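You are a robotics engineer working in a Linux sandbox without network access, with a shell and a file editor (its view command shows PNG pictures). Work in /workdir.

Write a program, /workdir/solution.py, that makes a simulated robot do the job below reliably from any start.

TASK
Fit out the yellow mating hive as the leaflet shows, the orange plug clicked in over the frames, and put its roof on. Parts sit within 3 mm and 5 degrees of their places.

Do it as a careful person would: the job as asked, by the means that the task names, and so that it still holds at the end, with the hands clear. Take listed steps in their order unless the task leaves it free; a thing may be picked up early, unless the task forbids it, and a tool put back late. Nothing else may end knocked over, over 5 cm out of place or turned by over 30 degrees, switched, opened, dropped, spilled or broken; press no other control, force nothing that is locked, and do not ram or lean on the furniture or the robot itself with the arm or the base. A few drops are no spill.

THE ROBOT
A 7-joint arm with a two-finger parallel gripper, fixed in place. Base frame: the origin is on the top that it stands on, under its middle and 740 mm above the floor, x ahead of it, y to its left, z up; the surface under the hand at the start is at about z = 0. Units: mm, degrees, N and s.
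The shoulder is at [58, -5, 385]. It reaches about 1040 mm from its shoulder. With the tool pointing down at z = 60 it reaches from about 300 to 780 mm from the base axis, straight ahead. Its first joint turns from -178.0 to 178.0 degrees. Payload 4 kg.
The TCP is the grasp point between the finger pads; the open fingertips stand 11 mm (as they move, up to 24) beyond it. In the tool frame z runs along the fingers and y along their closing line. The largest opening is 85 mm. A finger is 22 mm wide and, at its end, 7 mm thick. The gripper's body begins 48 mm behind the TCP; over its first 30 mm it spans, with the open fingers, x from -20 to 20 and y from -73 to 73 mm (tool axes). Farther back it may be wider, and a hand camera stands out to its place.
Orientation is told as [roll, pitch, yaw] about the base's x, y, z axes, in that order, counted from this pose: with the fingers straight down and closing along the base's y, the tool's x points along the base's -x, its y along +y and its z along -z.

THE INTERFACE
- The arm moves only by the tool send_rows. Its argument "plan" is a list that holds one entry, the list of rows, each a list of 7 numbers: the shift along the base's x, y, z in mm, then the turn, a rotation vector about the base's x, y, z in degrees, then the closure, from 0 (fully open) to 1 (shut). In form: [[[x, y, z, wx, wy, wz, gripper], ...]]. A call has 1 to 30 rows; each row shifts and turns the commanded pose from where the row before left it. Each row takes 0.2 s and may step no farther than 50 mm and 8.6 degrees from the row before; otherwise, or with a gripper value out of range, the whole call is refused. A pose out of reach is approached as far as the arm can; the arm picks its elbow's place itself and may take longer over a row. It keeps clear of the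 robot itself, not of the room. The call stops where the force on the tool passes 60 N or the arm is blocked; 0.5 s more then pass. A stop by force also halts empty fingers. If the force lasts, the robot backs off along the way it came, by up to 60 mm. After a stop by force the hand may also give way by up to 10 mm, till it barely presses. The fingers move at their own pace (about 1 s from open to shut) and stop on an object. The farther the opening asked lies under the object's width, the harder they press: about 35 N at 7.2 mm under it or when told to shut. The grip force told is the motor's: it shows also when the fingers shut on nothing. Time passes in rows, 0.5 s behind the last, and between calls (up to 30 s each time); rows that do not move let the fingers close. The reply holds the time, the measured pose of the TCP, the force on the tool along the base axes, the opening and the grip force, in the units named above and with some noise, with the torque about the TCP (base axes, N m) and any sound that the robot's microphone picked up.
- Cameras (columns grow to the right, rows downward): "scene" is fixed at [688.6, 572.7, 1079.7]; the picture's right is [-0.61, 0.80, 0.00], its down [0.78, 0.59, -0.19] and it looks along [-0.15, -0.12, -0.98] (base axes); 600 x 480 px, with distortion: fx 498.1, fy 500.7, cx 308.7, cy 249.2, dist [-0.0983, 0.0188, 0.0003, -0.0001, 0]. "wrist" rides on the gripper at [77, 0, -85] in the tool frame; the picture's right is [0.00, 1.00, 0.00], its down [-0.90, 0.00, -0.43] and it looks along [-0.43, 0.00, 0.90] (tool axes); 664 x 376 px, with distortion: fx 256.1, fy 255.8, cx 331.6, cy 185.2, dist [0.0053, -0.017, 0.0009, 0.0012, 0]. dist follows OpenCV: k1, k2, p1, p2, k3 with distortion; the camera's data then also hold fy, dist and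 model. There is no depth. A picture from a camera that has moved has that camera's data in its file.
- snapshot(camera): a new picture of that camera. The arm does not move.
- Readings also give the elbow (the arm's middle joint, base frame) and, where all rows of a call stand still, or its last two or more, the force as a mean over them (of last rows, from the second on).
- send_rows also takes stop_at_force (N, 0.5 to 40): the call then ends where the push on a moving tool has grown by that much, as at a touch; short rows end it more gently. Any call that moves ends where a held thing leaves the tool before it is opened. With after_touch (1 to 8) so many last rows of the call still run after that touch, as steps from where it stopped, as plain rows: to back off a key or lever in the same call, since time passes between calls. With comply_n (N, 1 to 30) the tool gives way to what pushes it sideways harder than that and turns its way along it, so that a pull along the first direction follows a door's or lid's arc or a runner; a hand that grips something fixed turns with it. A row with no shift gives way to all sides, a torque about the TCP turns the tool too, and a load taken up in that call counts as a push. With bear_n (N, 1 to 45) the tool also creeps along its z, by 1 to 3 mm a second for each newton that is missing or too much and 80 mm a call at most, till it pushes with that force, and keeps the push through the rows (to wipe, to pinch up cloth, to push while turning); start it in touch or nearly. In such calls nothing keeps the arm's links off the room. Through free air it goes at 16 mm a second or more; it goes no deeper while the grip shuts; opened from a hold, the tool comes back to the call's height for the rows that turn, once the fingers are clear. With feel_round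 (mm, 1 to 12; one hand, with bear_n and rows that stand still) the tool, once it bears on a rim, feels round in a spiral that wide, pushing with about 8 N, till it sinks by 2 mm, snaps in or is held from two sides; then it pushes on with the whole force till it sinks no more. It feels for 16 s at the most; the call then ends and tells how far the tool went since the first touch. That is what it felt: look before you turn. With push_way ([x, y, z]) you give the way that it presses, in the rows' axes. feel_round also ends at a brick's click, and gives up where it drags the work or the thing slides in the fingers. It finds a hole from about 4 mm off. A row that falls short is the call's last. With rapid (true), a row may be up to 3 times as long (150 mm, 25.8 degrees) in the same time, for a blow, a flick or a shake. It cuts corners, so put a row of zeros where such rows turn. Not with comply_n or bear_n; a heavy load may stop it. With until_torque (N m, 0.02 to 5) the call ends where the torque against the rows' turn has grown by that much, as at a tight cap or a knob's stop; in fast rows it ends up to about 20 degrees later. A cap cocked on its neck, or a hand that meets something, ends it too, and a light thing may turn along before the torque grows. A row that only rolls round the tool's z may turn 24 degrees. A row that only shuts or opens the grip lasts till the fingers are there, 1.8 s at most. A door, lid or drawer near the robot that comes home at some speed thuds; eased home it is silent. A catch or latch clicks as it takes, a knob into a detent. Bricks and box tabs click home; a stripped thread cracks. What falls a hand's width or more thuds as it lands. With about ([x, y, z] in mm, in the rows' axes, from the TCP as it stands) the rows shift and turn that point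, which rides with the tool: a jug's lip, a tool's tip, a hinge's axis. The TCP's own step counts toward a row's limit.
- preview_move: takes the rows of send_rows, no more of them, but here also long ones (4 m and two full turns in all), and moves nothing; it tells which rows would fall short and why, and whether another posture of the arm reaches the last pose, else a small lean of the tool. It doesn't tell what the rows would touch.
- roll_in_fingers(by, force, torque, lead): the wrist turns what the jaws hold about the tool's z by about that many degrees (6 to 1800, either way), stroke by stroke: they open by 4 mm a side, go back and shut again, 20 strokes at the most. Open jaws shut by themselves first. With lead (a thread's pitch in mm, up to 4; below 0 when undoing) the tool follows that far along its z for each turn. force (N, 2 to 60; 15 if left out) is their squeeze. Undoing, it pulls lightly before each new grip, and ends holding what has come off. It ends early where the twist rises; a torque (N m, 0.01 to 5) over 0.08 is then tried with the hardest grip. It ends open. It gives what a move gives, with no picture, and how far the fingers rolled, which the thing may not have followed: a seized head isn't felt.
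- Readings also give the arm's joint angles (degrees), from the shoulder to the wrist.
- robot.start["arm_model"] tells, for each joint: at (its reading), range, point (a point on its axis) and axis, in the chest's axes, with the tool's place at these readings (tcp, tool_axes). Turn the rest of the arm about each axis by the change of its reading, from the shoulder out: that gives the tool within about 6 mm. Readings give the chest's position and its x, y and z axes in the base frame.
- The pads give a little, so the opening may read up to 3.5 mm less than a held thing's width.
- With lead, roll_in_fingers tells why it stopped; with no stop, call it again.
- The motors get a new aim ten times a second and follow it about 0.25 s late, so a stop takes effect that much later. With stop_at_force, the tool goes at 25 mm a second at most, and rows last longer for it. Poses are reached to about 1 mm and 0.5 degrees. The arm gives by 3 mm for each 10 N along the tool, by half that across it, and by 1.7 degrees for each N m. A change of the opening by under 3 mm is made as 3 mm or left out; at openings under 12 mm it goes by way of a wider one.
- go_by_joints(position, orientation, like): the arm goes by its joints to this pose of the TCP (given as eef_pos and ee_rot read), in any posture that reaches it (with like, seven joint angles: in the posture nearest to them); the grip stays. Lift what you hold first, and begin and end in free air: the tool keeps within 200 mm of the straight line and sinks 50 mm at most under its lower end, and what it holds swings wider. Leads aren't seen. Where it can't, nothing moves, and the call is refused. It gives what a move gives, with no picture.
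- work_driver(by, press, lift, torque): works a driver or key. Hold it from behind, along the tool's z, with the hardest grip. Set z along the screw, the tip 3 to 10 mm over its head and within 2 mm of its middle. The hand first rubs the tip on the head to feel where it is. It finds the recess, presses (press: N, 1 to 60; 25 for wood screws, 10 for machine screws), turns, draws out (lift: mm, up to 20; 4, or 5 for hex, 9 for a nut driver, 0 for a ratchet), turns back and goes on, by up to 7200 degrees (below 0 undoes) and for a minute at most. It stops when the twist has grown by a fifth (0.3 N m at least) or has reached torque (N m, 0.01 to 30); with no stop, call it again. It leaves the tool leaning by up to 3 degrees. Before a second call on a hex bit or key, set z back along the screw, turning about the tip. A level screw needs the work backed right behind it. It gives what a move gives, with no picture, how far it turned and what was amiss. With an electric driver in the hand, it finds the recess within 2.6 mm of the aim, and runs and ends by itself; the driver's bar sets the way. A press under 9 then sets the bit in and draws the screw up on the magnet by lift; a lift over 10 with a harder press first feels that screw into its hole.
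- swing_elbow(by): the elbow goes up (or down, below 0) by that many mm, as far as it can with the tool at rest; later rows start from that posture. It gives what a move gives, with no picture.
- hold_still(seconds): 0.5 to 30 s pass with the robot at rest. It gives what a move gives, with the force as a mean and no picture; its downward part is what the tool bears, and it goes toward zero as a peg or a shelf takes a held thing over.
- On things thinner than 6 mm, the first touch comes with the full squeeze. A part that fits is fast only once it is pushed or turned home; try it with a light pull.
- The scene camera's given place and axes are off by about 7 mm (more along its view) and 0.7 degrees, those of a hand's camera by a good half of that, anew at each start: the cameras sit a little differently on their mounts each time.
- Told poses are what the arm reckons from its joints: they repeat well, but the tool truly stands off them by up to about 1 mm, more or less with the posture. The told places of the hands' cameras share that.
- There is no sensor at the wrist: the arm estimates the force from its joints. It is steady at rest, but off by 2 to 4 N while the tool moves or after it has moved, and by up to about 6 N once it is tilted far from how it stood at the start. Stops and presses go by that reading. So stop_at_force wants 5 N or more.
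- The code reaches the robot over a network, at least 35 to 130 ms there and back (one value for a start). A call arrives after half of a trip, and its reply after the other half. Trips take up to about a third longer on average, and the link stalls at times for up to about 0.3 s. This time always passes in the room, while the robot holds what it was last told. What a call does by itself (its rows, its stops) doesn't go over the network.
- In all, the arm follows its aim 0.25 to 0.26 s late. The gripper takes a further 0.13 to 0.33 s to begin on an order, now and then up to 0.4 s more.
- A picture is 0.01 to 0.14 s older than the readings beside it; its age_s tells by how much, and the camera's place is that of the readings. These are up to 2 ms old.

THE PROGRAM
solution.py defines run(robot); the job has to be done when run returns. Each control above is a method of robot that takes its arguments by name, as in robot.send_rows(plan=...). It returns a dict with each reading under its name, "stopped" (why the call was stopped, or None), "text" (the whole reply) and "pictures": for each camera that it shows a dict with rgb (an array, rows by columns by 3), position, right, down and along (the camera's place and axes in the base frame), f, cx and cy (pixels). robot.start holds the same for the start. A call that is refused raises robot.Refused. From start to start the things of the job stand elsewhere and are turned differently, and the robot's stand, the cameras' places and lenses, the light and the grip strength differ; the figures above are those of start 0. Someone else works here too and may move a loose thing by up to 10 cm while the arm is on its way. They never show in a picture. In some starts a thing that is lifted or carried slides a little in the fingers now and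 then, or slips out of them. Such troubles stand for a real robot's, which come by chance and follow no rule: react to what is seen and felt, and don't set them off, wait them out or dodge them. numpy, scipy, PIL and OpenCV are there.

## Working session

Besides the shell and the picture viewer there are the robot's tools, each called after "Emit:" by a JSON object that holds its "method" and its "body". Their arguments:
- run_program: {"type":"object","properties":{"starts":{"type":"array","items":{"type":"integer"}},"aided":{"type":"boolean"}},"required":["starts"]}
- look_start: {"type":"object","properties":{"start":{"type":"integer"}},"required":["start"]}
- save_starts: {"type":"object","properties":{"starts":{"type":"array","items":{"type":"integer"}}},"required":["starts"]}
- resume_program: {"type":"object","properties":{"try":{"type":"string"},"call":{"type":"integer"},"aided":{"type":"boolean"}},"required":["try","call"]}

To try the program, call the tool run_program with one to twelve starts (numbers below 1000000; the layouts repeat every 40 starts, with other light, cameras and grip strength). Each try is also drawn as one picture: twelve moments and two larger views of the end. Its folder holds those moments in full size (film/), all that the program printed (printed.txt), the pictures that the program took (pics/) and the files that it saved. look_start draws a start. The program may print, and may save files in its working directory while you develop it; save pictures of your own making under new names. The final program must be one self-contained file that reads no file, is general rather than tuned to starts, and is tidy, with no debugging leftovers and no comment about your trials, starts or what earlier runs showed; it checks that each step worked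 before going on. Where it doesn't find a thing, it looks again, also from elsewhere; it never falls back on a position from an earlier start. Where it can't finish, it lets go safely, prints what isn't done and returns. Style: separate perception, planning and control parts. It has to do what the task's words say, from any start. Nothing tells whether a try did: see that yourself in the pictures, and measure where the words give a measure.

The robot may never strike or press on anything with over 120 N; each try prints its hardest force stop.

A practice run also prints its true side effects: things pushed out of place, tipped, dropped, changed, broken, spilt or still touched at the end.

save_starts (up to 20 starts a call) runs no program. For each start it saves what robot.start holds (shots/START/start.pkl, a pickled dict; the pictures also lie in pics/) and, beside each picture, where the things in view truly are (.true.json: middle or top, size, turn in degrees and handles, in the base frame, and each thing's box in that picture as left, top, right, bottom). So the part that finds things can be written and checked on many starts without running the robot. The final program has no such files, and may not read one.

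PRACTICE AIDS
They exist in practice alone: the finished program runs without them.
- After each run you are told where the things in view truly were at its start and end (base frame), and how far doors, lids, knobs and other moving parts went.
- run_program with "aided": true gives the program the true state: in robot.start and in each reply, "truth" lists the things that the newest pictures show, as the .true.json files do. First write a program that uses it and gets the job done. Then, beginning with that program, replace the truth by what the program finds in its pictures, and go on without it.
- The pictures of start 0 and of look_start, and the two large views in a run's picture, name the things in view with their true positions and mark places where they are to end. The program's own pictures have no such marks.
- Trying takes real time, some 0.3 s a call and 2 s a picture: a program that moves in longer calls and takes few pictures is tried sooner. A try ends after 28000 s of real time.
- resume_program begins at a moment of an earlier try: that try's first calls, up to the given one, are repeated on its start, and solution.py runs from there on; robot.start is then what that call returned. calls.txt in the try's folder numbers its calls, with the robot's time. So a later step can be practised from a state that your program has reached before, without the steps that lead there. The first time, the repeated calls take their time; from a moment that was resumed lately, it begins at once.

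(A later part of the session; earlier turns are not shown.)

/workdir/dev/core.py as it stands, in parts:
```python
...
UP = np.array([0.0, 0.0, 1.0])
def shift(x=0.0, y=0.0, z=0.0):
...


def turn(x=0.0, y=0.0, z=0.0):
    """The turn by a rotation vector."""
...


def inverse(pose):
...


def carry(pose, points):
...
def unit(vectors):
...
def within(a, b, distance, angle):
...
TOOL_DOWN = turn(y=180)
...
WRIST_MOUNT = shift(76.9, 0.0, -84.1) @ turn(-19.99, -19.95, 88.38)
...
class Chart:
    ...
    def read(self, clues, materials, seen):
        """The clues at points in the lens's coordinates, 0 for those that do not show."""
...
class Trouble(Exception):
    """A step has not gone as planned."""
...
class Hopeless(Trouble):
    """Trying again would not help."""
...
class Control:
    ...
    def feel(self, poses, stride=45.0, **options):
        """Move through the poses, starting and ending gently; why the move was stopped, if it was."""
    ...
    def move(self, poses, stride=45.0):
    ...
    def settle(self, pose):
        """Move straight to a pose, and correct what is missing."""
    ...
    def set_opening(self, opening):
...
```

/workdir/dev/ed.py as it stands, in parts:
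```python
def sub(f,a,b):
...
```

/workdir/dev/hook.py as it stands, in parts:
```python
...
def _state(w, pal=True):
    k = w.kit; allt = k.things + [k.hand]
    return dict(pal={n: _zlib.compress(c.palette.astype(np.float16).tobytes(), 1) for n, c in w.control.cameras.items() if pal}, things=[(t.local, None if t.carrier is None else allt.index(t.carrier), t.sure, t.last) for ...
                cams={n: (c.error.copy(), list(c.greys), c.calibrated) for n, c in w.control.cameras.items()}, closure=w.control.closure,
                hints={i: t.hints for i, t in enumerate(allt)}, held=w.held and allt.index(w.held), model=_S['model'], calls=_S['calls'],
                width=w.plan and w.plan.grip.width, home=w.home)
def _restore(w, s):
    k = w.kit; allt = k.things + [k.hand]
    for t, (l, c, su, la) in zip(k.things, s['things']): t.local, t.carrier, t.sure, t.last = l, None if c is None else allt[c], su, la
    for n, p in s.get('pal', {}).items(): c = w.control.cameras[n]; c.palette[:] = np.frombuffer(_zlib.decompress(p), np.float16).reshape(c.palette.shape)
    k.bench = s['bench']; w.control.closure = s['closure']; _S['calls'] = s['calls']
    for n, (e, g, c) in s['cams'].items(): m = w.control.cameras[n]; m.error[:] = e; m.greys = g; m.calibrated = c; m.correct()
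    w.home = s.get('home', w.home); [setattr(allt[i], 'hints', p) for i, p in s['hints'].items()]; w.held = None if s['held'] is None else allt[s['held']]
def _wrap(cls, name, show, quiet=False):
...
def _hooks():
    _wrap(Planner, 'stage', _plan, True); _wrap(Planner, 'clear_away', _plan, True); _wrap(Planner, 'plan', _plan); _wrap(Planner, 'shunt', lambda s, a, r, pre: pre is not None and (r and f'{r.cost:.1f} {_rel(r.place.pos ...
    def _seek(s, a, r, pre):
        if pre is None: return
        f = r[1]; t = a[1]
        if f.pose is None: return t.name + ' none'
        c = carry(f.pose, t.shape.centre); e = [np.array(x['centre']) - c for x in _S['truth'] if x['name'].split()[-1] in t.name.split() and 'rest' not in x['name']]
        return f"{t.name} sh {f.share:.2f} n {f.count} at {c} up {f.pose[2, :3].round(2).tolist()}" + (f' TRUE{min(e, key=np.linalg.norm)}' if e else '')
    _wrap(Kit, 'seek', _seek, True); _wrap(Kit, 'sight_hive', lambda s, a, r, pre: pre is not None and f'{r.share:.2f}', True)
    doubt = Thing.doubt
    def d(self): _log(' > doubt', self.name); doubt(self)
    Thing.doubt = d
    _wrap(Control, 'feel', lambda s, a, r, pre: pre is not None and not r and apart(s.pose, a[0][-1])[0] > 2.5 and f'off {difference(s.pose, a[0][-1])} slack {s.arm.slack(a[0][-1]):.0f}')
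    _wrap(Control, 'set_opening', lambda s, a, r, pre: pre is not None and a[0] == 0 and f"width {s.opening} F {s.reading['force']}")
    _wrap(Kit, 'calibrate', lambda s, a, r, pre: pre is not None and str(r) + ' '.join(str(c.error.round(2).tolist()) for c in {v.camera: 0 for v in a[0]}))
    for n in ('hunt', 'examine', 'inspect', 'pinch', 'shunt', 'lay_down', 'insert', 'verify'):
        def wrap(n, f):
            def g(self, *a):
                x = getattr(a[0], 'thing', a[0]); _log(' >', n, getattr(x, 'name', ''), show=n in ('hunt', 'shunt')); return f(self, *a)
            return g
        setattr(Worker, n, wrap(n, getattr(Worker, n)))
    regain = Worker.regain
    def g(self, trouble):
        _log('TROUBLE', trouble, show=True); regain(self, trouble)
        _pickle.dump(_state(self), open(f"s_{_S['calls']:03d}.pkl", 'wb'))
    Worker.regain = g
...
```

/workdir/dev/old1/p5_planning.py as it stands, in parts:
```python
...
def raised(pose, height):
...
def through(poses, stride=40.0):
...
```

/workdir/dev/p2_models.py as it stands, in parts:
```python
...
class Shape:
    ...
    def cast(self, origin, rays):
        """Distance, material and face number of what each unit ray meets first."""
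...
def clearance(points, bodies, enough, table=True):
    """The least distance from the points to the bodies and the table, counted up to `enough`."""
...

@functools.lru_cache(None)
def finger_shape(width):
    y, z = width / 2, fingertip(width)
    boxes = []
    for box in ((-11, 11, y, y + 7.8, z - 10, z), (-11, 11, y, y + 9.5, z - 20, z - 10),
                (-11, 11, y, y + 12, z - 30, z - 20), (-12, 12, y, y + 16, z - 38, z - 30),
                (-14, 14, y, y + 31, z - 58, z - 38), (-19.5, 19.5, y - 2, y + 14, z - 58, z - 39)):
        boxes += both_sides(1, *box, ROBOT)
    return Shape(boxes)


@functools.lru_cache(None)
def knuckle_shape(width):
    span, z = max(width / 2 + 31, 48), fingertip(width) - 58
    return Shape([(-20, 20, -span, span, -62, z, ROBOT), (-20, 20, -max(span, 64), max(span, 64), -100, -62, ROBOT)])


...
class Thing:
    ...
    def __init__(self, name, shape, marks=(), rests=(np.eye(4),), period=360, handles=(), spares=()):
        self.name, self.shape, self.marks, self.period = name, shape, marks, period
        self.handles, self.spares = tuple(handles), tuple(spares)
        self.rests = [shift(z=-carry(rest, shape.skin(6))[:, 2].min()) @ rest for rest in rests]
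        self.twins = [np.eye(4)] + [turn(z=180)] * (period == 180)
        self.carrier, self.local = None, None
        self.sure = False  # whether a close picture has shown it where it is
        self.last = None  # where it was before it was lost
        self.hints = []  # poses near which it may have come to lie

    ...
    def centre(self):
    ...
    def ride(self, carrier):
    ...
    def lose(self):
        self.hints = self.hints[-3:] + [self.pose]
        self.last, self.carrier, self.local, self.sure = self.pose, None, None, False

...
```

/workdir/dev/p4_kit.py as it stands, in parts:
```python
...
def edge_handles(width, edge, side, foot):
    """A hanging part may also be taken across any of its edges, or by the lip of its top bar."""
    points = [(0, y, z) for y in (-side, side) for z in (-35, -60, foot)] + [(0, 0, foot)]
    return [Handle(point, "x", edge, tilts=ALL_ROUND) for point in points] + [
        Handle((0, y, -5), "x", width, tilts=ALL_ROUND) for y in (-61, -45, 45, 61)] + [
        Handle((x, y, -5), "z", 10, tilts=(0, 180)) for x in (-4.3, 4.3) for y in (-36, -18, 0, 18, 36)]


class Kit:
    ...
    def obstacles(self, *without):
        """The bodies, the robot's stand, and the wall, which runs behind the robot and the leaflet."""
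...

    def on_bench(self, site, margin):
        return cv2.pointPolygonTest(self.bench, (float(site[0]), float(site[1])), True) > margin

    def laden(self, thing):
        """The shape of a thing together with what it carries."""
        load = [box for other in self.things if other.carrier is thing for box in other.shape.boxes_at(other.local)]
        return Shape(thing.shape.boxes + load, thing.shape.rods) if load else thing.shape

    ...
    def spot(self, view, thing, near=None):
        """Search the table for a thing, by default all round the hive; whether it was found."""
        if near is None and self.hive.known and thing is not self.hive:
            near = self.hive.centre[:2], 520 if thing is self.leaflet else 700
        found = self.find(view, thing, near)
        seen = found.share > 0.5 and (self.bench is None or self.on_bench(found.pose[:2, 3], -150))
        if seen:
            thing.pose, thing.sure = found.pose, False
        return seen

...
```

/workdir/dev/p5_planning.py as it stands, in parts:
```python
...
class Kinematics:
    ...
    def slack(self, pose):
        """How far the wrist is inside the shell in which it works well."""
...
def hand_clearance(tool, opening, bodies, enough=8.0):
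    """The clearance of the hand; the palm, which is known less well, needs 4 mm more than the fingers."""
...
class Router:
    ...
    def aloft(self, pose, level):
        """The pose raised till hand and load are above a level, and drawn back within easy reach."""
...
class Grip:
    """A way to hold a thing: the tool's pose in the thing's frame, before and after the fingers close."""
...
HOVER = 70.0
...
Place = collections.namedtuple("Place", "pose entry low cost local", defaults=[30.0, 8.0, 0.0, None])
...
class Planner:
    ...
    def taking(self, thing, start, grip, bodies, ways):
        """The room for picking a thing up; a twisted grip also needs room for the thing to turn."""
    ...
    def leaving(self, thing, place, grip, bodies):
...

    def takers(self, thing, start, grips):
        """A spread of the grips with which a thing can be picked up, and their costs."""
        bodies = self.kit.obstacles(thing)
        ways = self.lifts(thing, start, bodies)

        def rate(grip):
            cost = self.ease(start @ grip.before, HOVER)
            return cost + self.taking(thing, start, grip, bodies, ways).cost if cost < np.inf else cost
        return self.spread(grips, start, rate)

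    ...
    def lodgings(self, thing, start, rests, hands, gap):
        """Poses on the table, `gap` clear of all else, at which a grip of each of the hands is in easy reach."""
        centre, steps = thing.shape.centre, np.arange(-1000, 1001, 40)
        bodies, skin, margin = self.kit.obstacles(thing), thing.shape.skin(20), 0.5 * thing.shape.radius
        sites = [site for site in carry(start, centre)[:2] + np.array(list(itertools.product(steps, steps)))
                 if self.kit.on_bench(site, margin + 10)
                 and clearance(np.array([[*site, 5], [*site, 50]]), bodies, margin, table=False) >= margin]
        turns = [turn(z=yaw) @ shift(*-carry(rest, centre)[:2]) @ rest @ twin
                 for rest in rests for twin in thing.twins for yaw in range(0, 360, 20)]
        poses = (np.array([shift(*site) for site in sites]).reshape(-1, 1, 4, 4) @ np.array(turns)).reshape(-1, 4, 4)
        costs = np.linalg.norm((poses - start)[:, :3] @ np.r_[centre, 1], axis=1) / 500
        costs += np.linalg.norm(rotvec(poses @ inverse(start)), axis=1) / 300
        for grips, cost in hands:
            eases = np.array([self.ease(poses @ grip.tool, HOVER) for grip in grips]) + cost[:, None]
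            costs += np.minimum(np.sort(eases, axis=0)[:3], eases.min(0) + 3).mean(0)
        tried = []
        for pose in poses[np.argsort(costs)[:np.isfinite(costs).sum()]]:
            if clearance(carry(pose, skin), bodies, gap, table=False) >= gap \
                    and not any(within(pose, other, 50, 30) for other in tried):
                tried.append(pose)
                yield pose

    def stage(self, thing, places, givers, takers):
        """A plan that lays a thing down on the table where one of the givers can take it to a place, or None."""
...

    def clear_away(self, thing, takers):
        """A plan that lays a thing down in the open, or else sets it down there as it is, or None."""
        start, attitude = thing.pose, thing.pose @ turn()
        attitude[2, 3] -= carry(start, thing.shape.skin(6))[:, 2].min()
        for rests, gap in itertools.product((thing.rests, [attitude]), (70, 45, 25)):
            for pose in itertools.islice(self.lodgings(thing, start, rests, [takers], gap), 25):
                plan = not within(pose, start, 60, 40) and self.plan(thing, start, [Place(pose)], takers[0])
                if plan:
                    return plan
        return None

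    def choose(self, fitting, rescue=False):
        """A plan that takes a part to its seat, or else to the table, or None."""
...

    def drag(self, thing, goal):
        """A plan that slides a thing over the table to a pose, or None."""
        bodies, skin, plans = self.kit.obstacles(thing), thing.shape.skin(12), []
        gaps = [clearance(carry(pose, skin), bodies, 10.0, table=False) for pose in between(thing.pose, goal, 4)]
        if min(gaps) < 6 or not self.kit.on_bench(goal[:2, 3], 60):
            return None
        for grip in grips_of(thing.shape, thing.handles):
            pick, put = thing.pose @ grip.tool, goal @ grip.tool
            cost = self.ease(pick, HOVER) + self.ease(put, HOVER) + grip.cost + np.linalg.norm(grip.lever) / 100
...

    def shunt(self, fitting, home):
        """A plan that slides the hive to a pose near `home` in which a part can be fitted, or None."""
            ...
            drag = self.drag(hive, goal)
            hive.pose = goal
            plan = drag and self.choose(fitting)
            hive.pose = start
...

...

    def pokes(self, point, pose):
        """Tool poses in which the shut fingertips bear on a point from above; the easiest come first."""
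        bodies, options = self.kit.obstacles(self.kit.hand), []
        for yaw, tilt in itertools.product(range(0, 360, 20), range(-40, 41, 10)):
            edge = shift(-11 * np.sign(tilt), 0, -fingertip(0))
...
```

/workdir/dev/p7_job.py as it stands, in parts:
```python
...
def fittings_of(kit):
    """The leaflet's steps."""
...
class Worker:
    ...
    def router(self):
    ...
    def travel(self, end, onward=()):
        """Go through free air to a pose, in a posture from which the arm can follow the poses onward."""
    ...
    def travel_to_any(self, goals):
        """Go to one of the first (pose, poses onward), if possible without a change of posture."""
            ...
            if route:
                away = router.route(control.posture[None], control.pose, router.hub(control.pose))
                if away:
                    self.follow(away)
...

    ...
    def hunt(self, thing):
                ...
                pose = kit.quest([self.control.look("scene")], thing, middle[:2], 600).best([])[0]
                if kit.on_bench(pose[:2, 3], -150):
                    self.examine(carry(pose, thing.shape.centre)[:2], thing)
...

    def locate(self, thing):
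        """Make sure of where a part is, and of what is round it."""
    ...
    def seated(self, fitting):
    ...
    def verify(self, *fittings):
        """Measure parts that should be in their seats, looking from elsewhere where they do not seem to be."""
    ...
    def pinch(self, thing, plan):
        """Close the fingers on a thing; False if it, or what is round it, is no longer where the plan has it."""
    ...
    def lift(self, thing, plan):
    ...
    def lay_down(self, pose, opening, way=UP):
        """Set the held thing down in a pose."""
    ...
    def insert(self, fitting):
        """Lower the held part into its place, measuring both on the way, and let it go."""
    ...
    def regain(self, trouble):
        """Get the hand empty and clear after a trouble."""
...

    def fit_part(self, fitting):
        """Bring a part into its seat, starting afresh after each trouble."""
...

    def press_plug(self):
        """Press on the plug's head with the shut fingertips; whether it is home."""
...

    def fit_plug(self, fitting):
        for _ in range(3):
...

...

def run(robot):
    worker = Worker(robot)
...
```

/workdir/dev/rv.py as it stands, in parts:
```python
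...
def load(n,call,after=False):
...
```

```bash
cd /workdir/dev; python - <<'E'
from ed import sub
s=open('p5_planning.py').read()
a=s.index('    def clear_away(self'); b=s.index('    def drag(self')
s=s[:a]+'''    def choose(self, fitting, handles):
        """A plan that takes a part to its seat, or else by one of the handles to the table, or None."""
        thing = fitting.thing
        places, grips = self.seats(fitting)
        plan = self.plan(thing, thing.pose, places, grips)
        if plan is None:
            givers, takers = self.givers(thing, places, grips), self.takers(thing, handles)
            plan = self.stage(thing, places, givers, takers) if givers[0] and takers[0] else None
        return plan

    @staticmethod
    def seats(fitting):
        """The places at which a part may be let go, and the grips in which the camera sees it go in."""
        places = [place._replace(pose=fitting.base.pose @ place.pose, local=place.pose) for place in fitting.places]
        return places, [grip for grip in grips_of(fitting.thing.shape, fitting.thing.handles)
                        if fitting.sight((grip.tool @ WRIST_MOUNT)[:3, 3])]

    def clear_away(self, thing):
        """A plan that lays a thing down in the open, or else sets it down there as it is, or None."""
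        start, takers = thing.pose, self.takers(thing, thing.handles + thing.spares)
        attitude = raised(start, -carry(start, thing.shape.skin(6))[:, 2].min())
        for rests, gap in itertools.product((thing.rests, [attitude]), (70, 45, 25)) if takers[0] else ():
            for pose in itertools.islice(self.lodgings(thing, start, rests, [takers], gap), 25):
                plan = not within(pose, start, 60, 40) and self.plan(thing, start, [Place(pose)], takers[0])
                if plan:
                    return plan
        return None

    def rake(self, thing, pose):
        """Tool poses between which the shut fingertips, bearing on a thing, draw it towards the open; or None."""
        bodies, skin, options = self.kit.obstacles(thing), carry(thing.pose, thing.shape.skin(8)) + 3 * UP, []
        floor = skin * (1, 1, 0) + 20 * UP
        for bearing in range(0, 360, 15):
            way = carry(turn(z=bearing), (1, 0, 0))
            for length in range(10, 161, 10):
                end = thing.centre + length * way
                if clearance(skin + length * way, bodies, 1.0) < 0.5 or not self.kit.on_bench(end, min(
                        self.kit.inland(thing.centre) + 0.2 * length, 40)):
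                    break
                if length >= 40:
                    options.append((length / 8 - clearance(floor + length * way, bodies, 70.0, False), length * way))
        for _, stroke in sorted(options, key=lambda option: option[0])[:12]:
            for lead in (20, 0, 35):
                above = thing.centre + lead * unit(stroke) + 200 * UP
                depth = thing.shape.cast(carry(inverse(thing.pose), above), -thing.pose[None, 2, :3])[0][0]
                for tool in self.pokes(above - depth * UP, pose, bodies)[:8] if depth < np.inf else ():
                    path = through([raised(tool, HOVER), tool, shift(*stroke) @ tool, shift(*stroke + HOVER * UP) @ tool], 15)
                    if all(hand_clearance(raised(step, 5), 0, bodies) > 3 and self.arm.slack(step) > 0 for step in path):
                        return tool, shift(*stroke) @ tool
        return None

'''+s[b:]
s=s.replace('''    def takers(self, thing, start, grips):
        """A spread of the grips with which a thing can be picked up, and their costs."""
        bodies = self.kit.obstacles(thing)
''','''    def takers(self, thing, handles):
        """A spread of the grips with which a thing can be picked up, and their costs."""
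        start, bodies, grips = thing.pose, self.kit.obstacles(thing), grips_of(thing.shape, handles)
''')
s=s.replace('plan = drag and self.choose(fitting)','plan = drag and self.choose(fitting, fitting.thing.handles)')
s=s.replace('''    def pokes(self, point, pose):
        """Tool poses in which the shut fingertips bear on a point from above; the easiest come first."""
        bodies, options = self.kit.obstacles(self.kit.hand), []
''','''    def pokes(self, point, pose, bodies):
        """Tool poses in which the shut fingertips bear on a point from above; the easiest come first."""
        options = []
''')
s=s.replace('''@functools.lru_cache(None)
def grips_of(shape, handles):
    """All grips in which the hand touches the shape with its pads alone."""
    grips, aside = [], shift(z=1000)
    for handle in handles:
        frame = shift(*handle.point) @ {"x": turn(z=90), "y": turn(), "z": turn(x=90)}[handle.closing] @ TOOL_DOWN
        for slide, tilt, side, bite in itertools.product(handle.slides, handle.tilts, (0, 180), (12, 8, 5, 2, -1, -4)):
            tip = frame @ shift(x=slide) @ turn(y=tilt) @ turn(z=side) @ shift(z=bite)
            grip = Grip(shape, tip, handle.width, 0)
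            if grip.cost < 4 and hand_clearance(aside @ grip.tool, grip.width + 4, [(shape, aside)], 2.0) > 1.2:
                grips += [Grip(shape, tip, handle.width, twist) if twist else grip for twist in handle.twists]
    return grips
''','''@functools.lru_cache(None)
def grips_at(shape, handle):
    """All grips on a handle in which the hand touches the shape with its pads alone."""
    grips, aside = [], shift(z=1000)
    frame = shift(*handle.point) @ {"x": turn(z=90), "y": turn(), "z": turn(x=90)}[handle.closing] @ TOOL_DOWN
    for slide, tilt, side, bite in itertools.product(handle.slides, handle.tilts, (0, 180), (12, 8, 5, 2, -1, -4)):
        tip = frame @ shift(x=slide) @ turn(y=tilt) @ turn(z=side) @ shift(z=bite)
        grip = Grip(shape, tip, handle.width, 0)
        if grip.cost < 4 and hand_clearance(aside @ grip.tool, grip.width + 4, [(shape, aside)], 2.0) > 1.2:
            grips += [Grip(shape, tip, handle.width, twist) if twist else grip for twist in handle.twists]
    return grips


def grips_of(shape, handles):
    return [grip for handle in handles for grip in grips_at(shape, handle)]
''')
open('p5_planning.py','w').write(s)
sub('p4_kit.py','''    def on_bench(self, site, margin):
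        return cv2.pointPolygonTest(self.bench, (float(site[0]), float(site[1])), True) > margin
''','''    def inland(self, site):
        """How far a place lies inside that stretch."""
        return cv2.pointPolygonTest(self.bench, (float(site[0]), float(site[1])), True)
''')
sub('p4_kit.py','self.on_bench(found.pose[:2, 3], -150)','self.inland(found.pose[:2, 3]) > -150')
sub('p7_job.py','kit.on_bench(pose[:2, 3], -150)','kit.inland(pose[:2, 3]) > -150')
sub('p5_planning.py','self.kit.on_bench(site, margin + 10)','self.kit.inland(site) > margin + 10')
sub('p5_planning.py','not self.kit.on_bench(goal[:2, 3], 60)','self.kit.inland(goal[:2, 3]) < 60')
sub('p5_planning.py','''                if clearance(skin + length * way, bodies, 1.0) < 0.5 or not self.kit.on_bench(end, min(
                        self.kit.inland(thing.centre) + 0.2 * length, 40)):''','''                if clearance(skin + length * way, bodies, 1.0) < 0.5 \\
                        or self.kit.inland(end) < min(self.kit.inland(thing.centre) + 0.2 * length, 40):''')
sub('p4_kit.py','for x in (-4.3, 4.3) for y','for x in (-5.6, 5.6) for y') if 0 else 0

s=open('p7_job.py').read()
a=s.index('    def fit_part(self'); b=s.index('    def press_plug')
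s=s[:a]+'''    def bring(self, fitting, plan):
        """Carry out a plan that takes a part to its seat or to the table."""
        if self.pinch(fitting.thing, plan):
            self.lift(fitting.thing, plan)
            if plan.place.local is None:
                self.lay_down(plan.place.pose, plan.leaving.opening)
            else:
                self.insert(fitting)
                self.verify(fitting)

    def free(self, fitting):
        """Get a part out into the open."""
        thing, control = fitting.thing, self.control
        plan = self.planner.clear_away(thing)
        if plan:
            return self.bring(fitting, plan)
        stroke = self.planner.rake(thing, control.pose)
        if stroke is None:
            raise Hopeless(f"the {thing.name} cannot be got at")
        start, end = stroke
        self.goal = start
        control.set_opening(0)
        self.travel(raised(start, HOVER), [start, end])
        control.settle(raised(start, 12))
        control.feel([raised(start, -10)], 1.5, stop_at_force=5)
        control.feel([shift(*(end - start)[:3, 3]) @ control.pose], 5, bear_n=3)
        control.move([raised(control.pose, HOVER)], 10)
        control.set_opening(60)
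        thing.lose()

    def advance(self, fitting, later):
        """One move towards getting a part into its seat; parts that have fallen over the hive come away first."""
        thing, planner = fitting.thing, self.planner
        self.locate(thing)
        if self.seated(fitting):
            return thing.ride(fitting.base)
        strays = [other for other in later if self.kit.over_hive(other.thing) and not self.seated(other)]
        if strays:
            return self.free(max(strays, key=lambda other: other.thing.centre[2]))
        plan = planner.choose(fitting, thing.handles)
        if plan is None and thing.astray:
            plan = planner.choose(fitting, thing.handles + thing.spares)
        if plan:
            return self.bring(fitting, plan)
        if thing.astray and (self.kit.over_hive(thing) or planner.givers(thing, *planner.seats(fitting))[0]):
            return self.free(fitting)
        return self.shunt(fitting)

    def fit_parts(self, fittings):
        """Work till these parts all sit in their seats, starting afresh after each trouble."""
        trouble = Trouble("the parts do not stay in their places")
        for _ in range(16):
            missing = [fitting for fitting in fittings if not self.seated(fitting)]
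            if not missing:
                return
            try:
                self.goal = None
                self.advance(missing[0], missing[1:])
            except Hopeless:
                raise
            except Trouble as error:
                trouble = error
                self.regain(error)
        raise trouble

'''+s[b:]
s=s.replace('control.pose)\n        self.travel_to_any([(raised(tool, 40)','control.pose, self.kit.obstacles())\n        self.travel_to_any([(raised(tool, 40)')
a=s.index('    def fit_plug(self'); b=s.index('def run(robot)')
s=s[:a]+'''    def fit_plug(self, fittings):
        for _ in range(3):
            self.control.clicked = False
            self.fit_parts(fittings)
            clicked = self.control.clicked
            clicked |= self.press_plug()
            self.verify(fittings[-1])
            if clicked and self.seated(fittings[-1]):
                return
        raise Trouble("the plug does not click in")

    def recheck(self, fittings):
        """Before the hive is covered, put right what has been disturbed in it."""
        self.verify(*fittings[1:])
        self.fit_parts(fittings)

    def withdraw(self):
        self.control.feel([self.router().aloft(self.control.pose, 260)])

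    def steps(self):
        fittings, steps = fittings_of(self.kit), [("survey", self.survey)]
        for count, fitting in enumerate(fittings):
            if fitting.thing is self.kit.board:
                steps.append(("check of the inside", functools.partial(self.recheck, fittings[:count])))
            step = self.fit_plug if fitting.thing is self.kit.plug else self.fit_parts
            steps.append((fitting.thing.name, functools.partial(step, fittings[:count + 1])))
        return steps


'''+s[b:]
open('p7_job.py','w').write(s)
sub('p4_kit.py','''    def laden(self''','''    def over_hive(self, thing):
        """Whether a thing lies in the hive or on it."""
        if not thing.known:
            return False
        points = carry(inverse(self.hive.pose) @ thing.pose, thing.shape.skin(12))
        return bool(np.all(np.abs(points[:, :2]) < (116, 69), axis=1).any())

    def laden(self''')
sub('p2_models.py','''        self.hints = []  # poses''','''        self.astray = False  # whether it has ever been lost
        self.hints = []  # poses''')
sub('p2_models.py','''        self.hints = self.hints[-3:] + [self.pose]
''','''        self.hints, self.astray = self.hints[-3:] + [self.pose], True
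''')
sub('hook.py',"_wrap(Planner, 'clear_away', _plan, True);","_wrap(Planner, 'clear_away', _plan, True); _wrap(Planner, 'rake', lambda s, a, r, pre: pre is not None and str(r and (r[0][:3, 3], r[1][:3, 3])), True);")
sub('hook.py',"('hunt', 'examine',","('hunt', 'free', 'examine',")
sub('hook.py',"show=n in ('hunt', 'shunt')","show=n in ('hunt', 'shunt', 'free')")
sub('hook.py',"hints={i:","astray=[t.astray for t in allt], hints={i:")
sub('hook.py',"    k.bench = s['bench'];","    for t, x in zip(allt, s.get('astray', ())): t.astray = x\n    k.bench = s['bench'];")
E
cat > t29.py <<'E'
# plan for saved fallen poses
from rv import *
def case(f):
    c=pickle.load(open(f,'rb')); w,v=load(c['run'],c['call']); k=w.kit
    for x,(l,ca) in zip(k.things,c['poses']): x.local,x.carrier=l,None if ca is None else k.things[ca]
    t=k.things[c['i']]
    for x in k.parts:
        if x is not t and k.over_hive(x): x.local=None
    return w,v,t,[f for f in fittings_of(k) if f.thing is t][0]
if __name__=='__main__':
  for f in sys.argv[1:]:
    w,v,t,fi=case(f); t0=time.time(); P=w.planner; how='choose'; p=P.choose(fi,t.handles+t.spares)
    if p is None: how='away'; p=P.clear_away(t)
    print(f[6:],t.name,how,p and (round(float(p.cost),1),p.grip.width,p.grip.pinch.round(),round(float(p.grip.cost),1),p.taking.way,'direct' if p.place.local is not None else p.place.pose[2,:3]),f'{time.time()-t0:.0f}s',flush=True)
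    if p is None: r=P.rake(t,w.control.pose); print('   rake',r and (r[0][:3,3],r[0][:3,2],r[1][:3,3]),f'{time.time()-t0:.0f}s')
E
python mk.py; export OMP_NUM_THREADS=1; python t29.py cases/18.10_{122,86}.pkl > /tmp/a.txt & python t29.py cases/18.7_94.pkl cases/18.9_53.pkl; wait; cat /tmp/a.txt
```

```text
18.7_94.pkl frame 3 choose (12.9, 10, array([  5., -63.,  -5.]), 2.2, array([0., 0., 1.]), array([ 0.  , -0.99,  0.17])) 17s
18.9_53.pkl excluder away None 6s
   rake (array([387.45, 597.62,  28.57]), array([ 0.,  0., -1.]), array([407.45, 562.98,  28.57])) 6s
18.10_122.pkl frame 3 away None 6s
   rake (array([ 561.42, -320.66,   46.15]), array([ 0.,  0., -1.]), array([ 596.42, -381.28,   46.15])) 6s
18.10_86.pkl frame 1 choose (10.8, 10, array([ -1., -62.,  -5.]), 1.3, array([0., 0., 1.]), array([ 0.  , -0.99,  0.17])) 15s
```

```bash
cd /workdir/dev; ls; wc -l p*_*.py; cat mk.py; cat lg.sh
```

```text
build.sh
cases
core.py
dims.py
e1.py
e2.py
e3.py
e4.py
e5.py
ed.py
hive1.pkl
hook.py
kin0.py
kin_test.py
lg.sh
m1.py
m2.py
m3.py
m4.py
meas.py
mk.py
mont.py
old1
p1_geometry.py
p2_models.py
p3_vision.py
p4_kit.py
p5_planning.py
p6_control.py
p7_job.py
par.sh
r1.py
rv.py
s1.pkl
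sceneerr.pkl
t1.py
t10.py
t11.py
t12.py
t13.py
t14.py
t15.py
t16.py
t17.py
t18.py
t19.py
t2.py
t20.py
t21.py
t22.py
t23.py
t24.py
t25.py
t26.py
t27.py
t28.py
t29.py
t3.py
t4.py
t5.py
t6.py
t7.py
t8.py
t9.py
tv.py
xlib.py
   121 p1_geometry.py
   277 p2_models.py
   489 p3_vision.py
   341 p4_kit.py
   507 p5_planning.py
   126 p6_control.py
   492 p7_job.py
  2353 total
# usage: mk.py [state=path] [only=a,b] [exp=file] [save=0]  -> development build of solution.py
import sys,base64,glob,pickle
a=dict(x.split('=') for x in sys.argv[1:])
core=''.join(open(f).read() for f in sorted(glob.glob('/workdir/dev/p[0-9]_*.py')))
open('/workdir/dev/core.py','w').write(core)
st=base64.b64encode(open(a['state'],'rb').read()).decode() if 'state' in a else ''
if st: print('resume at call',pickle.load(open(a['state'],'rb'))['calls'])
s=core+f"\nSTATE={st!r}\nONLY={a['only'].split(',') if 'only' in a else None}\nSAVE={a.get('save','1')}\n"+open('/workdir/dev/hook.py').read()
if 'exp' in a: s+='\n'+open(a['exp']).read()
compile(s,'s','exec'); open('/workdir/solution.py','w').write(s)
#!/bin/bash
# lg.sh run from to : condensed log between two call numbers
f=$(ls -d /workdir/runs/$(printf %03d ${1%.*})_start${1#*.})/log.txt
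awk -v a=$2 -v b=$3 '{s=substr($0,2,4)+0} s>=a && s<=b' $f | grep -v -E "track.*True sh 0\.[7-9].*moved [0-2]\.[0-9] [0-1]\.[0-9]" | sed -E 's/ +/ /g; s/\[ /[/g; s/\.0? / /g' | cut -c1-${4:-170}
```

```bash
cd /workdir/dev; cat p7_job.py
```

```text
# =============================================================================
# The job: looking, taking, placing, and the steps of the leaflet
# =============================================================================

HANG, ROOF_SEAT = 107.8, 101.5  # heights in the hive of the frames' tops and of the roof's lower edge
TOLERANCE = 2.7, 4.2

# A part, the thing that takes it, its seat there, and the places relative to that thing at which it may be let go.
# The first look at the two is taken from one of the `peeks`: steps to the side, along the closing line and along
# the base's y. `sight` tells whether the wrist camera, at a point in the part's frame, sees the part go in.
Fitting = collections.namedtuple("Fitting", "thing base seat places peeks sight",
                                 defaults=[[(0, 0)], lambda camera: True])


def fittings_of(kit):
    """The leaflet's steps."""
    def either_way(thing, seat, entry, low, **more):
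        return Fitting(thing, kit.hive, seat, [Place(seat @ twin, entry, low) for twin in thing.twins], **more)

    # The gate is let go with its foot against the wall, a little way into its guides, and slides home.
    slots = [Place(shift(GATE_X, -74.2, GUIDE_TOP - depth) @ turn(x=np.degrees(0.8 / depth)),
                   RIM + 11 - GUIDE_TOP + depth, depth + 7, 12 / depth) for depth in (22, 17, 13, 10, 7)]
    hole = shift(HOLE_X, 0, 6)
    return [
        Fitting(kit.gate, kit.hive, shift(GATE_X, -74.7, FLOOR), slots, [(0, -8)], lambda camera: camera[1] < -8),
        either_way(kit.feeder, shift(FEEDER_X, 0, FLOOR), 116, 85),
        either_way(kit.excluder, shift(EXCLUDER_X, 0, HANG), 114, 21),
        *[either_way(frame, shift(x, 0, HANG), 105, 21) for frame, x in zip(kit.frames, FRAME_X[::-1])],
        either_way(kit.board, shift(z=HANG), 25, 11, peeks=[(-50, 0), (50, 0)]),
        Fitting(kit.plug, kit.board, hole, [Place(hole @ turn(z=yaw), 34, 23) for yaw in range(0, 360, 30)],
                [(-45, 0), (45, 0)], lambda camera: camera[2] > 60),
        either_way(kit.roof, shift(z=ROOF_SEAT), 45, 36, peeks=[(-130, 0), (130, 0)])]


class Worker:
    def __init__(self, robot):
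        self.kit = Kit()
        self.control = Control(robot, self.kit.hand)
        self.planner = Planner(self.control.arm, self.kit)
        self.held, self.plan = None, None
        self.goal = None  # the tool pose that the hand is making for
        self.home = np.eye(4)  # where the hive belongs, in its own frame

    # ---- getting about

    def router(self):
        load = self.held and (self.held.shape, self.held.local)
        return Router(self.control.arm, self.kit.obstacles(self.kit.hand), min(self.control.opening, 85), load)

    def follow(self, route):
        for leg in route[1]:
            if apart(self.control.pose, leg[-1])[0] > 1 or len(leg) > 1:
                self.control.move(leg)

    def travel(self, end, onward=()):
        """Go through free air to a pose, in a posture from which the arm can follow the poses onward."""
        self.travel_to_any([(end, onward)])

    def travel_to_any(self, goals):
        """Go to one of the first (pose, poses onward), if possible without a change of posture."""
        control, router = self.control, self.router()
        for end, onward in goals[:8]:
            route = router.route(control.posture[None], control.pose, end, onward)
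            if route:
                return self.follow(route)
        for end, onward in goals[:20]:
            hub = router.hub(end)
            route = router.route(control.arm.postures(hub), hub, end, onward)
            if route:
                away = router.route(control.posture[None], control.pose, router.hub(control.pose))
                if away:
                    self.follow(away)
                else:
                    control.feel([router.aloft(control.pose, 300)], 15)
                if router.aloft(control.pose, 250)[2, 3] > control.pose[2, 3] + 1:
                    break
                control.swing(hub, route[2])
                return self.follow(route)
        raise Trouble("there is no free way")

    # ---- looking

    def visit(self, target, distance, earlier=()):
        """Take a picture of a point with the wrist camera, from elsewhere than the earlier ones."""
        poses = self.planner.vantages(target, distance, self.control.pose, [view.tool for view in earlier])
        self.travel_to_any([(pose, ()) for pose in poses])
        return self.control.look("wrist")

    def calibrate(self, scene):
        """Calibrate both cameras on the hive, which the scene camera has found; whether that has worked."""
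        kit, views, sightings = self.kit, [scene], [self.kit.hive.pose]
        for distance in (300, 240, 240):
            views.append(self.visit(kit.hive.centre, distance, views[1:]))
            found = kit.sight_hive(views[-1])
            if found.share < 0.6:
                return False
            sightings.append(found.pose)
            kit.hive.pose = upright(found.pose)
        kit.hive.pose = sightings[0]
        if kit.calibrate(views, sightings):
            for view in views[1:]:
                kit.learn(view)
            kit.update(scene)
            kit.update(self.control.look("scene"))
        return kit.hive.sure

    def survey(self):
        """Find the things and calibrate the cameras; the arm moves out of the way where that fails."""
        kit, control = self.kit, self.control
        scene = control.view("scene", control.robot.start["pictures"]["scene"])
        for side in (-25, 50, -25, -25, None):
            kit.update(scene)
            if kit.hive.known and self.calibrate(scene):
                break
            if side is None:
                raise Trouble("the hive is not to be seen")
            for camera in control.cameras.values():
                camera.reset()
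            hub = self.router().hub(control.pose)
            control.feel(through([control.pose, hub, turned_about(hub, control.arm.shoulder, z=side)]))
            scene = control.look("scene")
        for thing in kit.loose():
            if not thing.known and thing is not kit.rest:
                self.hunt(thing)
        kit.mark_bench()

    def review(self, view, centre):
        """Bring what stands near a point up to date."""
        for thing in self.kit.things:
            if thing.known and thing is not self.held and thing.shape.distance(carry(inverse(thing.pose), [centre]))[0] < 90:
                if self.kit.track(view, thing) is False and not thing.rides(self.kit.hive):
                    thing.doubt()
        self.kit.learn(view)

    def inspect(self, thing):
        """Find a thing on the table in a close picture, or lose it."""
        views = []
        while len(views) < 2 and not thing.sure and thing.levelled(thing.pose) is not None:
            views.append(self.visit(thing.centre, 170 + thing.shape.radius, views))
            like = thing.levelled(thing.pose) if thing is self.kit.hive else None
            found = self.kit.find(views[-1], thing, (thing.centre[:2], 130), like)
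            if found.share > 0.55 and (thing not in self.kit.parts or self.kit.plausible(thing, found.pose)):
                thing.pose, thing.sure = found.pose, True
                self.review(views[-1], thing.centre)
        if not thing.sure:
            thing.lose()

    def examine(self, site, thing):
        """Look at a place from several sides, till a lost part is found there."""
        kit, views = self.kit, []
        while len(views) < 5 and not thing.known:
            views.append(self.visit(np.r_[site, 50], 290, views))
            for other in kit.loose():
                if other.known and other.levelled(other.pose) is not None and kit.track(views[-1], other) is False:
                    other.sure = False
            kit.learn(views[-1], but=(YELLOW, LINER))
            if len(views) >= 3:
                kit.recover(views, site)

    def hunt(self, thing):
        """Look for a lost thing: round its last place, where the scene camera shows its colours, then all over."""
        kit = self.kit
        middle = (kit.hive.pose if kit.hive.known else kit.hive.last)[:3, 3] * (1, 1, 0)
        if thing in kit.parts and thing.last is not None:
            self.examine(carry(thing.last, thing.shape.centre)[:2], thing)
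            if not thing.known:
                self.control.feel([self.router().hub(self.control.pose)])
                pose = kit.quest([self.control.look("scene")], thing, middle[:2], 600).best([])[0]
                if kit.inland(pose[:2, 3]) > -150:
                    self.examine(carry(pose, thing.shape.centre)[:2], thing)
        for back, aside in ((None, None), (250, 200), (250, -200), (0, 250), (-150, 0), (0, -250)):
            if thing.known:
                return
            if back is None:
                kit.spot(self.control.look("scene"), thing)
            else:
                site = middle - back * unit(middle) + aside * np.cross(UP, unit(middle))
                kit.spot(self.visit(site, 430), thing, (site[:2], 380))
            if thing.known:
                self.inspect(thing)

    def locate(self, thing):
        """Make sure of where a part is, and of what is round it."""
        kit = self.kit
        kit.update(self.control.look("scene"))
        for other in dict.fromkeys([thing.carrier or thing, kit.hive] + kit.things):
            needed = other in (thing.carrier or thing, kit.hive)
            if needed and other.known and not other.sure:
                self.inspect(other)
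            if not other.known and other.carrier is None and (needed or other.last is not None):
                self.hunt(other)
                other.last = other.last if needed else None
        if not thing.known or not kit.hive.known:
            raise Trouble(f"the {(thing if kit.hive.known else kit.hive).name} is not to be seen")

    def seated(self, fitting):
        thing, base = fitting.thing, fitting.base
        return thing.known and thing.sure and base.known \
            and np.less(thing.offset(thing.pose, base.pose @ fitting.seat), TOLERANCE).all()

    def verify(self, *fittings):
        """Measure parts that should be in their seats, looking from elsewhere where they do not seem to be."""
        kit, views = self.kit, []
        target = np.mean([carry(fitting.base.pose @ fitting.seat, fitting.thing.shape.centre) for fitting in fittings], 0)
        for fitting in fittings:
            fitting.thing.sure = False
        for number in range(3):
            open_ones = [fitting for fitting in fittings if not self.seated(fitting)]
            if not open_ones:
                return
            views.append(self.visit(target, 230, views) if number or len(fittings) > 1 else self.control.look("wrist"))
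            if kit.track(views[-1], kit.hive) is not False:
                for fitting in open_ones:
                    for thing in dict.fromkeys([fitting.base, fitting.thing]).keys() - {kit.hive}:
                        kit.track(views[-1], thing)
        for fitting in fittings:
            if not fitting.thing.sure:
                fitting.thing.doubt()

    # ---- taking and placing

    def pinch(self, thing, plan):
        """Close the fingers on a thing; False if it, or what is round it, is no longer where the plan has it."""
        kit, control, way = self.kit, self.control, plan.taking.way
        tool = self.goal = plan.start @ plan.grip.before
        control.set_opening(plan.taking.opening)
        self.travel(raised(tool, HOVER, way), [tool, raised(tool, HOVER, way)] + plan.onward)
        before = [(other, other.pose) for other in kit.things if other.known]
        self.review(control.look("wrist"), thing.centre)
        if thing.known and not thing.sure:
            thing.doubt()
        if not thing.sure or not all(other.known and within(other.pose, pose, 8, 6) for other, pose in before):
            return False
        tool = thing.pose @ plan.grip.before
        control.settle(raised(tool, 35, way))
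        if not control.feel([tool], 5, stop_at_force=8):
            control.settle(tool)
        if within(control.pose, tool, 3, 3):
            control.set_opening(0)
            if -min(4.5, 0.8 * plan.grip.width) < control.opening - plan.grip.width < 2.5:
                return True
            control.set_opening(plan.taking.opening)
        control.move([raised(control.pose, HOVER, way)], 15)
        thing.doubt()
        raise Trouble(f"the {thing.name} could not be gripped")

    def lift(self, thing, plan):
        self.held, self.plan, thing.hints = thing, plan._replace(start=thing.pose), [thing.pose]
        thing.carrier, thing.local = self.kit.hand, inverse(plan.grip.tool)
        self.control.move([raised(self.control.aim, HOVER, plan.taking.way)], 10)
        self.goal = plan.place.pose @ plan.grip.tool

    def shunt(self, fitting):
        """Slide the hive by its rim, well within what counts as its place, so that a part can be fitted."""
        control, hive = self.control, self.kit.hive
        plan = self.planner.shunt(fitting, hive.pose @ self.home)
        if plan is None:
            raise Hopeless(f"the {fitting.thing.name} cannot be brought to its place")
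        if not self.pinch(hive, plan):
            return
        home = hive.pose @ self.home
        for _ in range(3):
            grip = inverse(hive.pose) @ control.pose
            stop = control.feel([plan.place.pose @ grip], 4, stop_at_force=30)
            hive.pose = control.pose @ inverse(grip)
            if not self.kit.track(control.look("wrist"), hive) or stop or within(hive.pose, plan.place.pose, 4, 3):
                break
        self.home, hive.sure = inverse(hive.pose) @ home, False
        control.set_opening(plan.leaving.opening + 8)
        control.move([raised(control.pose, HOVER)], 10)

    def gauge(self, base=None):
        """Measure the held part and the thing that takes it in one picture; what `track` says of that thing."""
        view = self.control.look("wrist")
        if not self.kit.gauge(view, self.held) and self.control.opening < max(self.plan.grip.width - 5, 1):
            raise Dropped(f"the {self.held.name} is no longer in the fingers")
        self.kit.learn(view)
        if base is None:
            return None
        seen = self.kit.track(view, self.kit.hive)
        return seen if base is self.kit.hive else self.kit.track(view, base)

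    def let_go(self, opening, carrier, way=UP):
        control = self.control
        control.set_opening(opening)
        self.held.ride(carrier)
        self.held.sure, self.held = False, None
        control.move([raised(control.pose, HOVER, way)], 10)

    def lay_down(self, pose, opening, way=UP):
        """Set the held thing down in a pose."""
        control, thing = self.control, self.held
        self.travel(raised(pose, 30, way) @ inverse(thing.local), [pose @ inverse(thing.local)])
        self.gauge()
        tool = pose @ inverse(thing.local)
        control.settle(raised(tool, 30, way))
        if not control.feel([raised(tool, 6, way)], 4, stop_at_force=8):
            control.feel([raised(tool, -1.5)], 1.5, stop_at_force=6)
        self.let_go(opening, None, way)
        if within(thing.pose, pose, 5, 5):
            thing.pose = pose
        if thing.levelled(thing.pose) is None:
            thing.doubt()

    def insert(self, fitting):
        """Lower the held part into its place, measuring both on the way, and let it go."""
        kit, control, thing, base, place = self.kit, self.control, self.held, fitting.base, self.plan.place
        local, bearing = place.local, base.pose[:3, 1] * 1.5 * (thing is kit.gate)

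        def tool(height, aside=np.zeros(3)):
            return shift(*aside) @ raised(base.pose @ local, height) @ inverse(thing.local)

        def peek():
            router, across = self.router(), unit(tool(0)[:3, 1] * (1, 1, 0))
            poses = [tool(place.entry, a * across + b * base.pose[:3, 1]) for a, b in fitting.peeks]
            return max(poses, key=lambda pose: min(control.arm.slack(pose), 4 * router.free([pose])))

        for _ in range(5):
            aim = tool(0)
            if within(control.pose, peek(), 15, 8):
                control.settle(peek())
            else:
                self.travel(peek(), [tool(place.low), aim])
            if not self.gauge(base):
                control.move([self.router().aloft(control.pose, 230)])
                kit.update(control.look("scene"))
                kit.track(self.visit(kit.hive.centre, 330), kit.hive)
            elif within(tool(0), aim, 4, 2.5):
                break
        else:
            raise Trouble(f"the {base.name} is not to be seen under the {thing.name}")
        control.settle(peek())
        for _ in range(4):
            if not control.feel([tool(place.low)], 5, stop_at_force=8):
                self.gauge(base)
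                control.settle(tool(place.low))
                if not control.feel([tool(place.low - 4, bearing), tool(min(place.low - 4, 25), bearing)], 3,
                                    stop_at_force=7):
                    control.feel([tool(-1.5, bearing)], 1.5, stop_at_force=7)
                self.gauge(base)
                missing = (inverse(base.pose @ local) @ thing.pose)[:3, 3]
                if np.hypot(*missing[:2]) < 2.5 and missing[2] < 3.5 and apart(control.pose, tool(0))[1] < 4:
                    self.let_go(self.plan.leaving.opening, base)
                    thing.hints = [thing.pose, base.pose @ fitting.seat]
                    thing.local = min((fitting.seat @ twin for twin in thing.twins), key=lambda seat: apart(seat, local)[1])
                    return
            control.move([raised(control.pose, 12)])
            self.gauge(base)
            control.settle(tool(max((control.pose - tool(0))[2, 3], place.low)))
        raise Trouble(f"the {thing.name} does not go in")

    def regain(self, trouble):
        """Get the hand empty and clear after a trouble."""
        control, thing = self.control, self.held
        if self.goal is not None and not isinstance(trouble, Dropped):
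            self.planner.failures.append(self.goal)
        try:
            if thing is not None and not isinstance(trouble, Dropped):
                control.feel([self.router().aloft(control.pose, 137)], 5, stop_at_force=15)
                self.lay_down(self.plan.start, self.plan.taking.opening, self.plan.taking.way)
        except Dropped:
            pass
        except Trouble:
            control.feel([raised(control.pose, -thing.centre[2])], stop_at_force=6)
            control.set_opening(self.plan.taking.opening)
        if self.held is not None:
            self.held = None
            thing.doubt()
        control.feel([self.router().aloft(control.pose, 150)])

    # ---- the steps

    def bring(self, fitting, plan):
        """Carry out a plan that takes a part to its seat or to the table."""
        if self.pinch(fitting.thing, plan):
            self.lift(fitting.thing, plan)
            if plan.place.local is None:
                self.lay_down(plan.place.pose, plan.leaving.opening)
            else:
                self.insert(fitting)
                self.verify(fitting)

    def free(self, fitting):
        """Get a part out into the open."""
        thing, control = fitting.thing, self.control
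        plan = self.planner.clear_away(thing)
        if plan:
            return self.bring(fitting, plan)
        stroke = self.planner.rake(thing, control.pose)
        if stroke is None:
            raise Hopeless(f"the {thing.name} cannot be got at")
        start, end = stroke
        self.goal = start
        control.set_opening(0)
        self.travel(raised(start, HOVER), [start, end])
        control.settle(raised(start, 12))
        control.feel([raised(start, -10)], 1.5, stop_at_force=5)
        control.feel([shift(*(end - start)[:3, 3]) @ control.pose], 5, bear_n=3)
        control.move([raised(control.pose, HOVER)], 10)
        control.set_opening(60)
        thing.lose()

    def advance(self, fitting, later):
        """One move towards getting a part into its seat; parts that have fallen over the hive come away first."""
        thing, planner = fitting.thing, self.planner
        self.locate(thing)
        if self.seated(fitting):
            return thing.ride(fitting.base)
        strays = [other for other in later if self.kit.over_hive(other.thing) and not self.seated(other)]
        if strays:
            return self.free(max(strays, key=lambda other: other.thing.centre[2]))
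        plan = planner.choose(fitting, thing.handles)
        if plan is None and thing.astray:
            plan = planner.choose(fitting, thing.handles + thing.spares)
        if plan:
            return self.bring(fitting, plan)
        if thing.astray and (self.kit.over_hive(thing) or planner.givers(thing, *planner.seats(fitting))[0]):
            return self.free(fitting)
        return self.shunt(fitting)

    def fit_parts(self, fittings):
        """Work till these parts all sit in their seats, starting afresh after each trouble."""
        trouble = Trouble("the parts do not stay in their places")
        for _ in range(16):
            missing = [fitting for fitting in fittings if not self.seated(fitting)]
            if not missing:
                return
            try:
                self.goal = None
                self.advance(missing[0], missing[1:])
            except Hopeless:
                raise
            except Trouble as error:
                trouble = error
                self.regain(error)
        raise trouble

    def press_plug(self):
        """Press on the plug's head with the shut fingertips; whether it is home."""
        plug, control = self.kit.plug, self.control
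        control.set_opening(0)
        pokes = self.planner.pokes(carry(plug.pose, (0, 0, 16)), control.pose, self.kit.obstacles())
        self.travel_to_any([(raised(tool, 40), [raised(tool, -5)]) for tool in pokes])
        tool = raised(control.aim, -40)
        control.settle(raised(tool, 10))
        control.feel([raised(tool, -4)], 1.5, stop_at_force=6)
        control.press(52)
        control.move([raised(tool, 70)])
        control.set_opening(60)
        return control.clicked

    def fit_plug(self, fittings):
        for _ in range(3):
            self.control.clicked = False
            self.fit_parts(fittings)
            clicked = self.control.clicked
            clicked |= self.press_plug()
            self.verify(fittings[-1])
            if clicked and self.seated(fittings[-1]):
                return
        raise Trouble("the plug does not click in")

    def recheck(self, fittings):
        """Before the hive is covered, put right what has been disturbed in it."""
        self.verify(*fittings[1:])
        self.fit_parts(fittings)

    def withdraw(self):
        self.control.feel([self.router().aloft(self.control.pose, 260)])

    def steps(self):
        fittings, steps = fittings_of(self.kit), [("survey", self.survey)]
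        for count, fitting in enumerate(fittings):
            if fitting.thing is self.kit.board:
                steps.append(("check of the inside", functools.partial(self.recheck, fittings[:count])))
            step = self.fit_plug if fitting.thing is self.kit.plug else self.fit_parts
            steps.append((fitting.thing.name, functools.partial(step, fittings[:count + 1])))
        return steps


def run(robot):
    worker = Worker(robot)
    steps = worker.steps()
    for number, (_, step) in enumerate(steps):
        try:
            step()
        except (Trouble, robot.Refused) as trouble:
            print(f"Stopped: {trouble}. Not done: {', '.join(name for name, _ in steps[number:])}.")
            break
    worker.withdraw()
```

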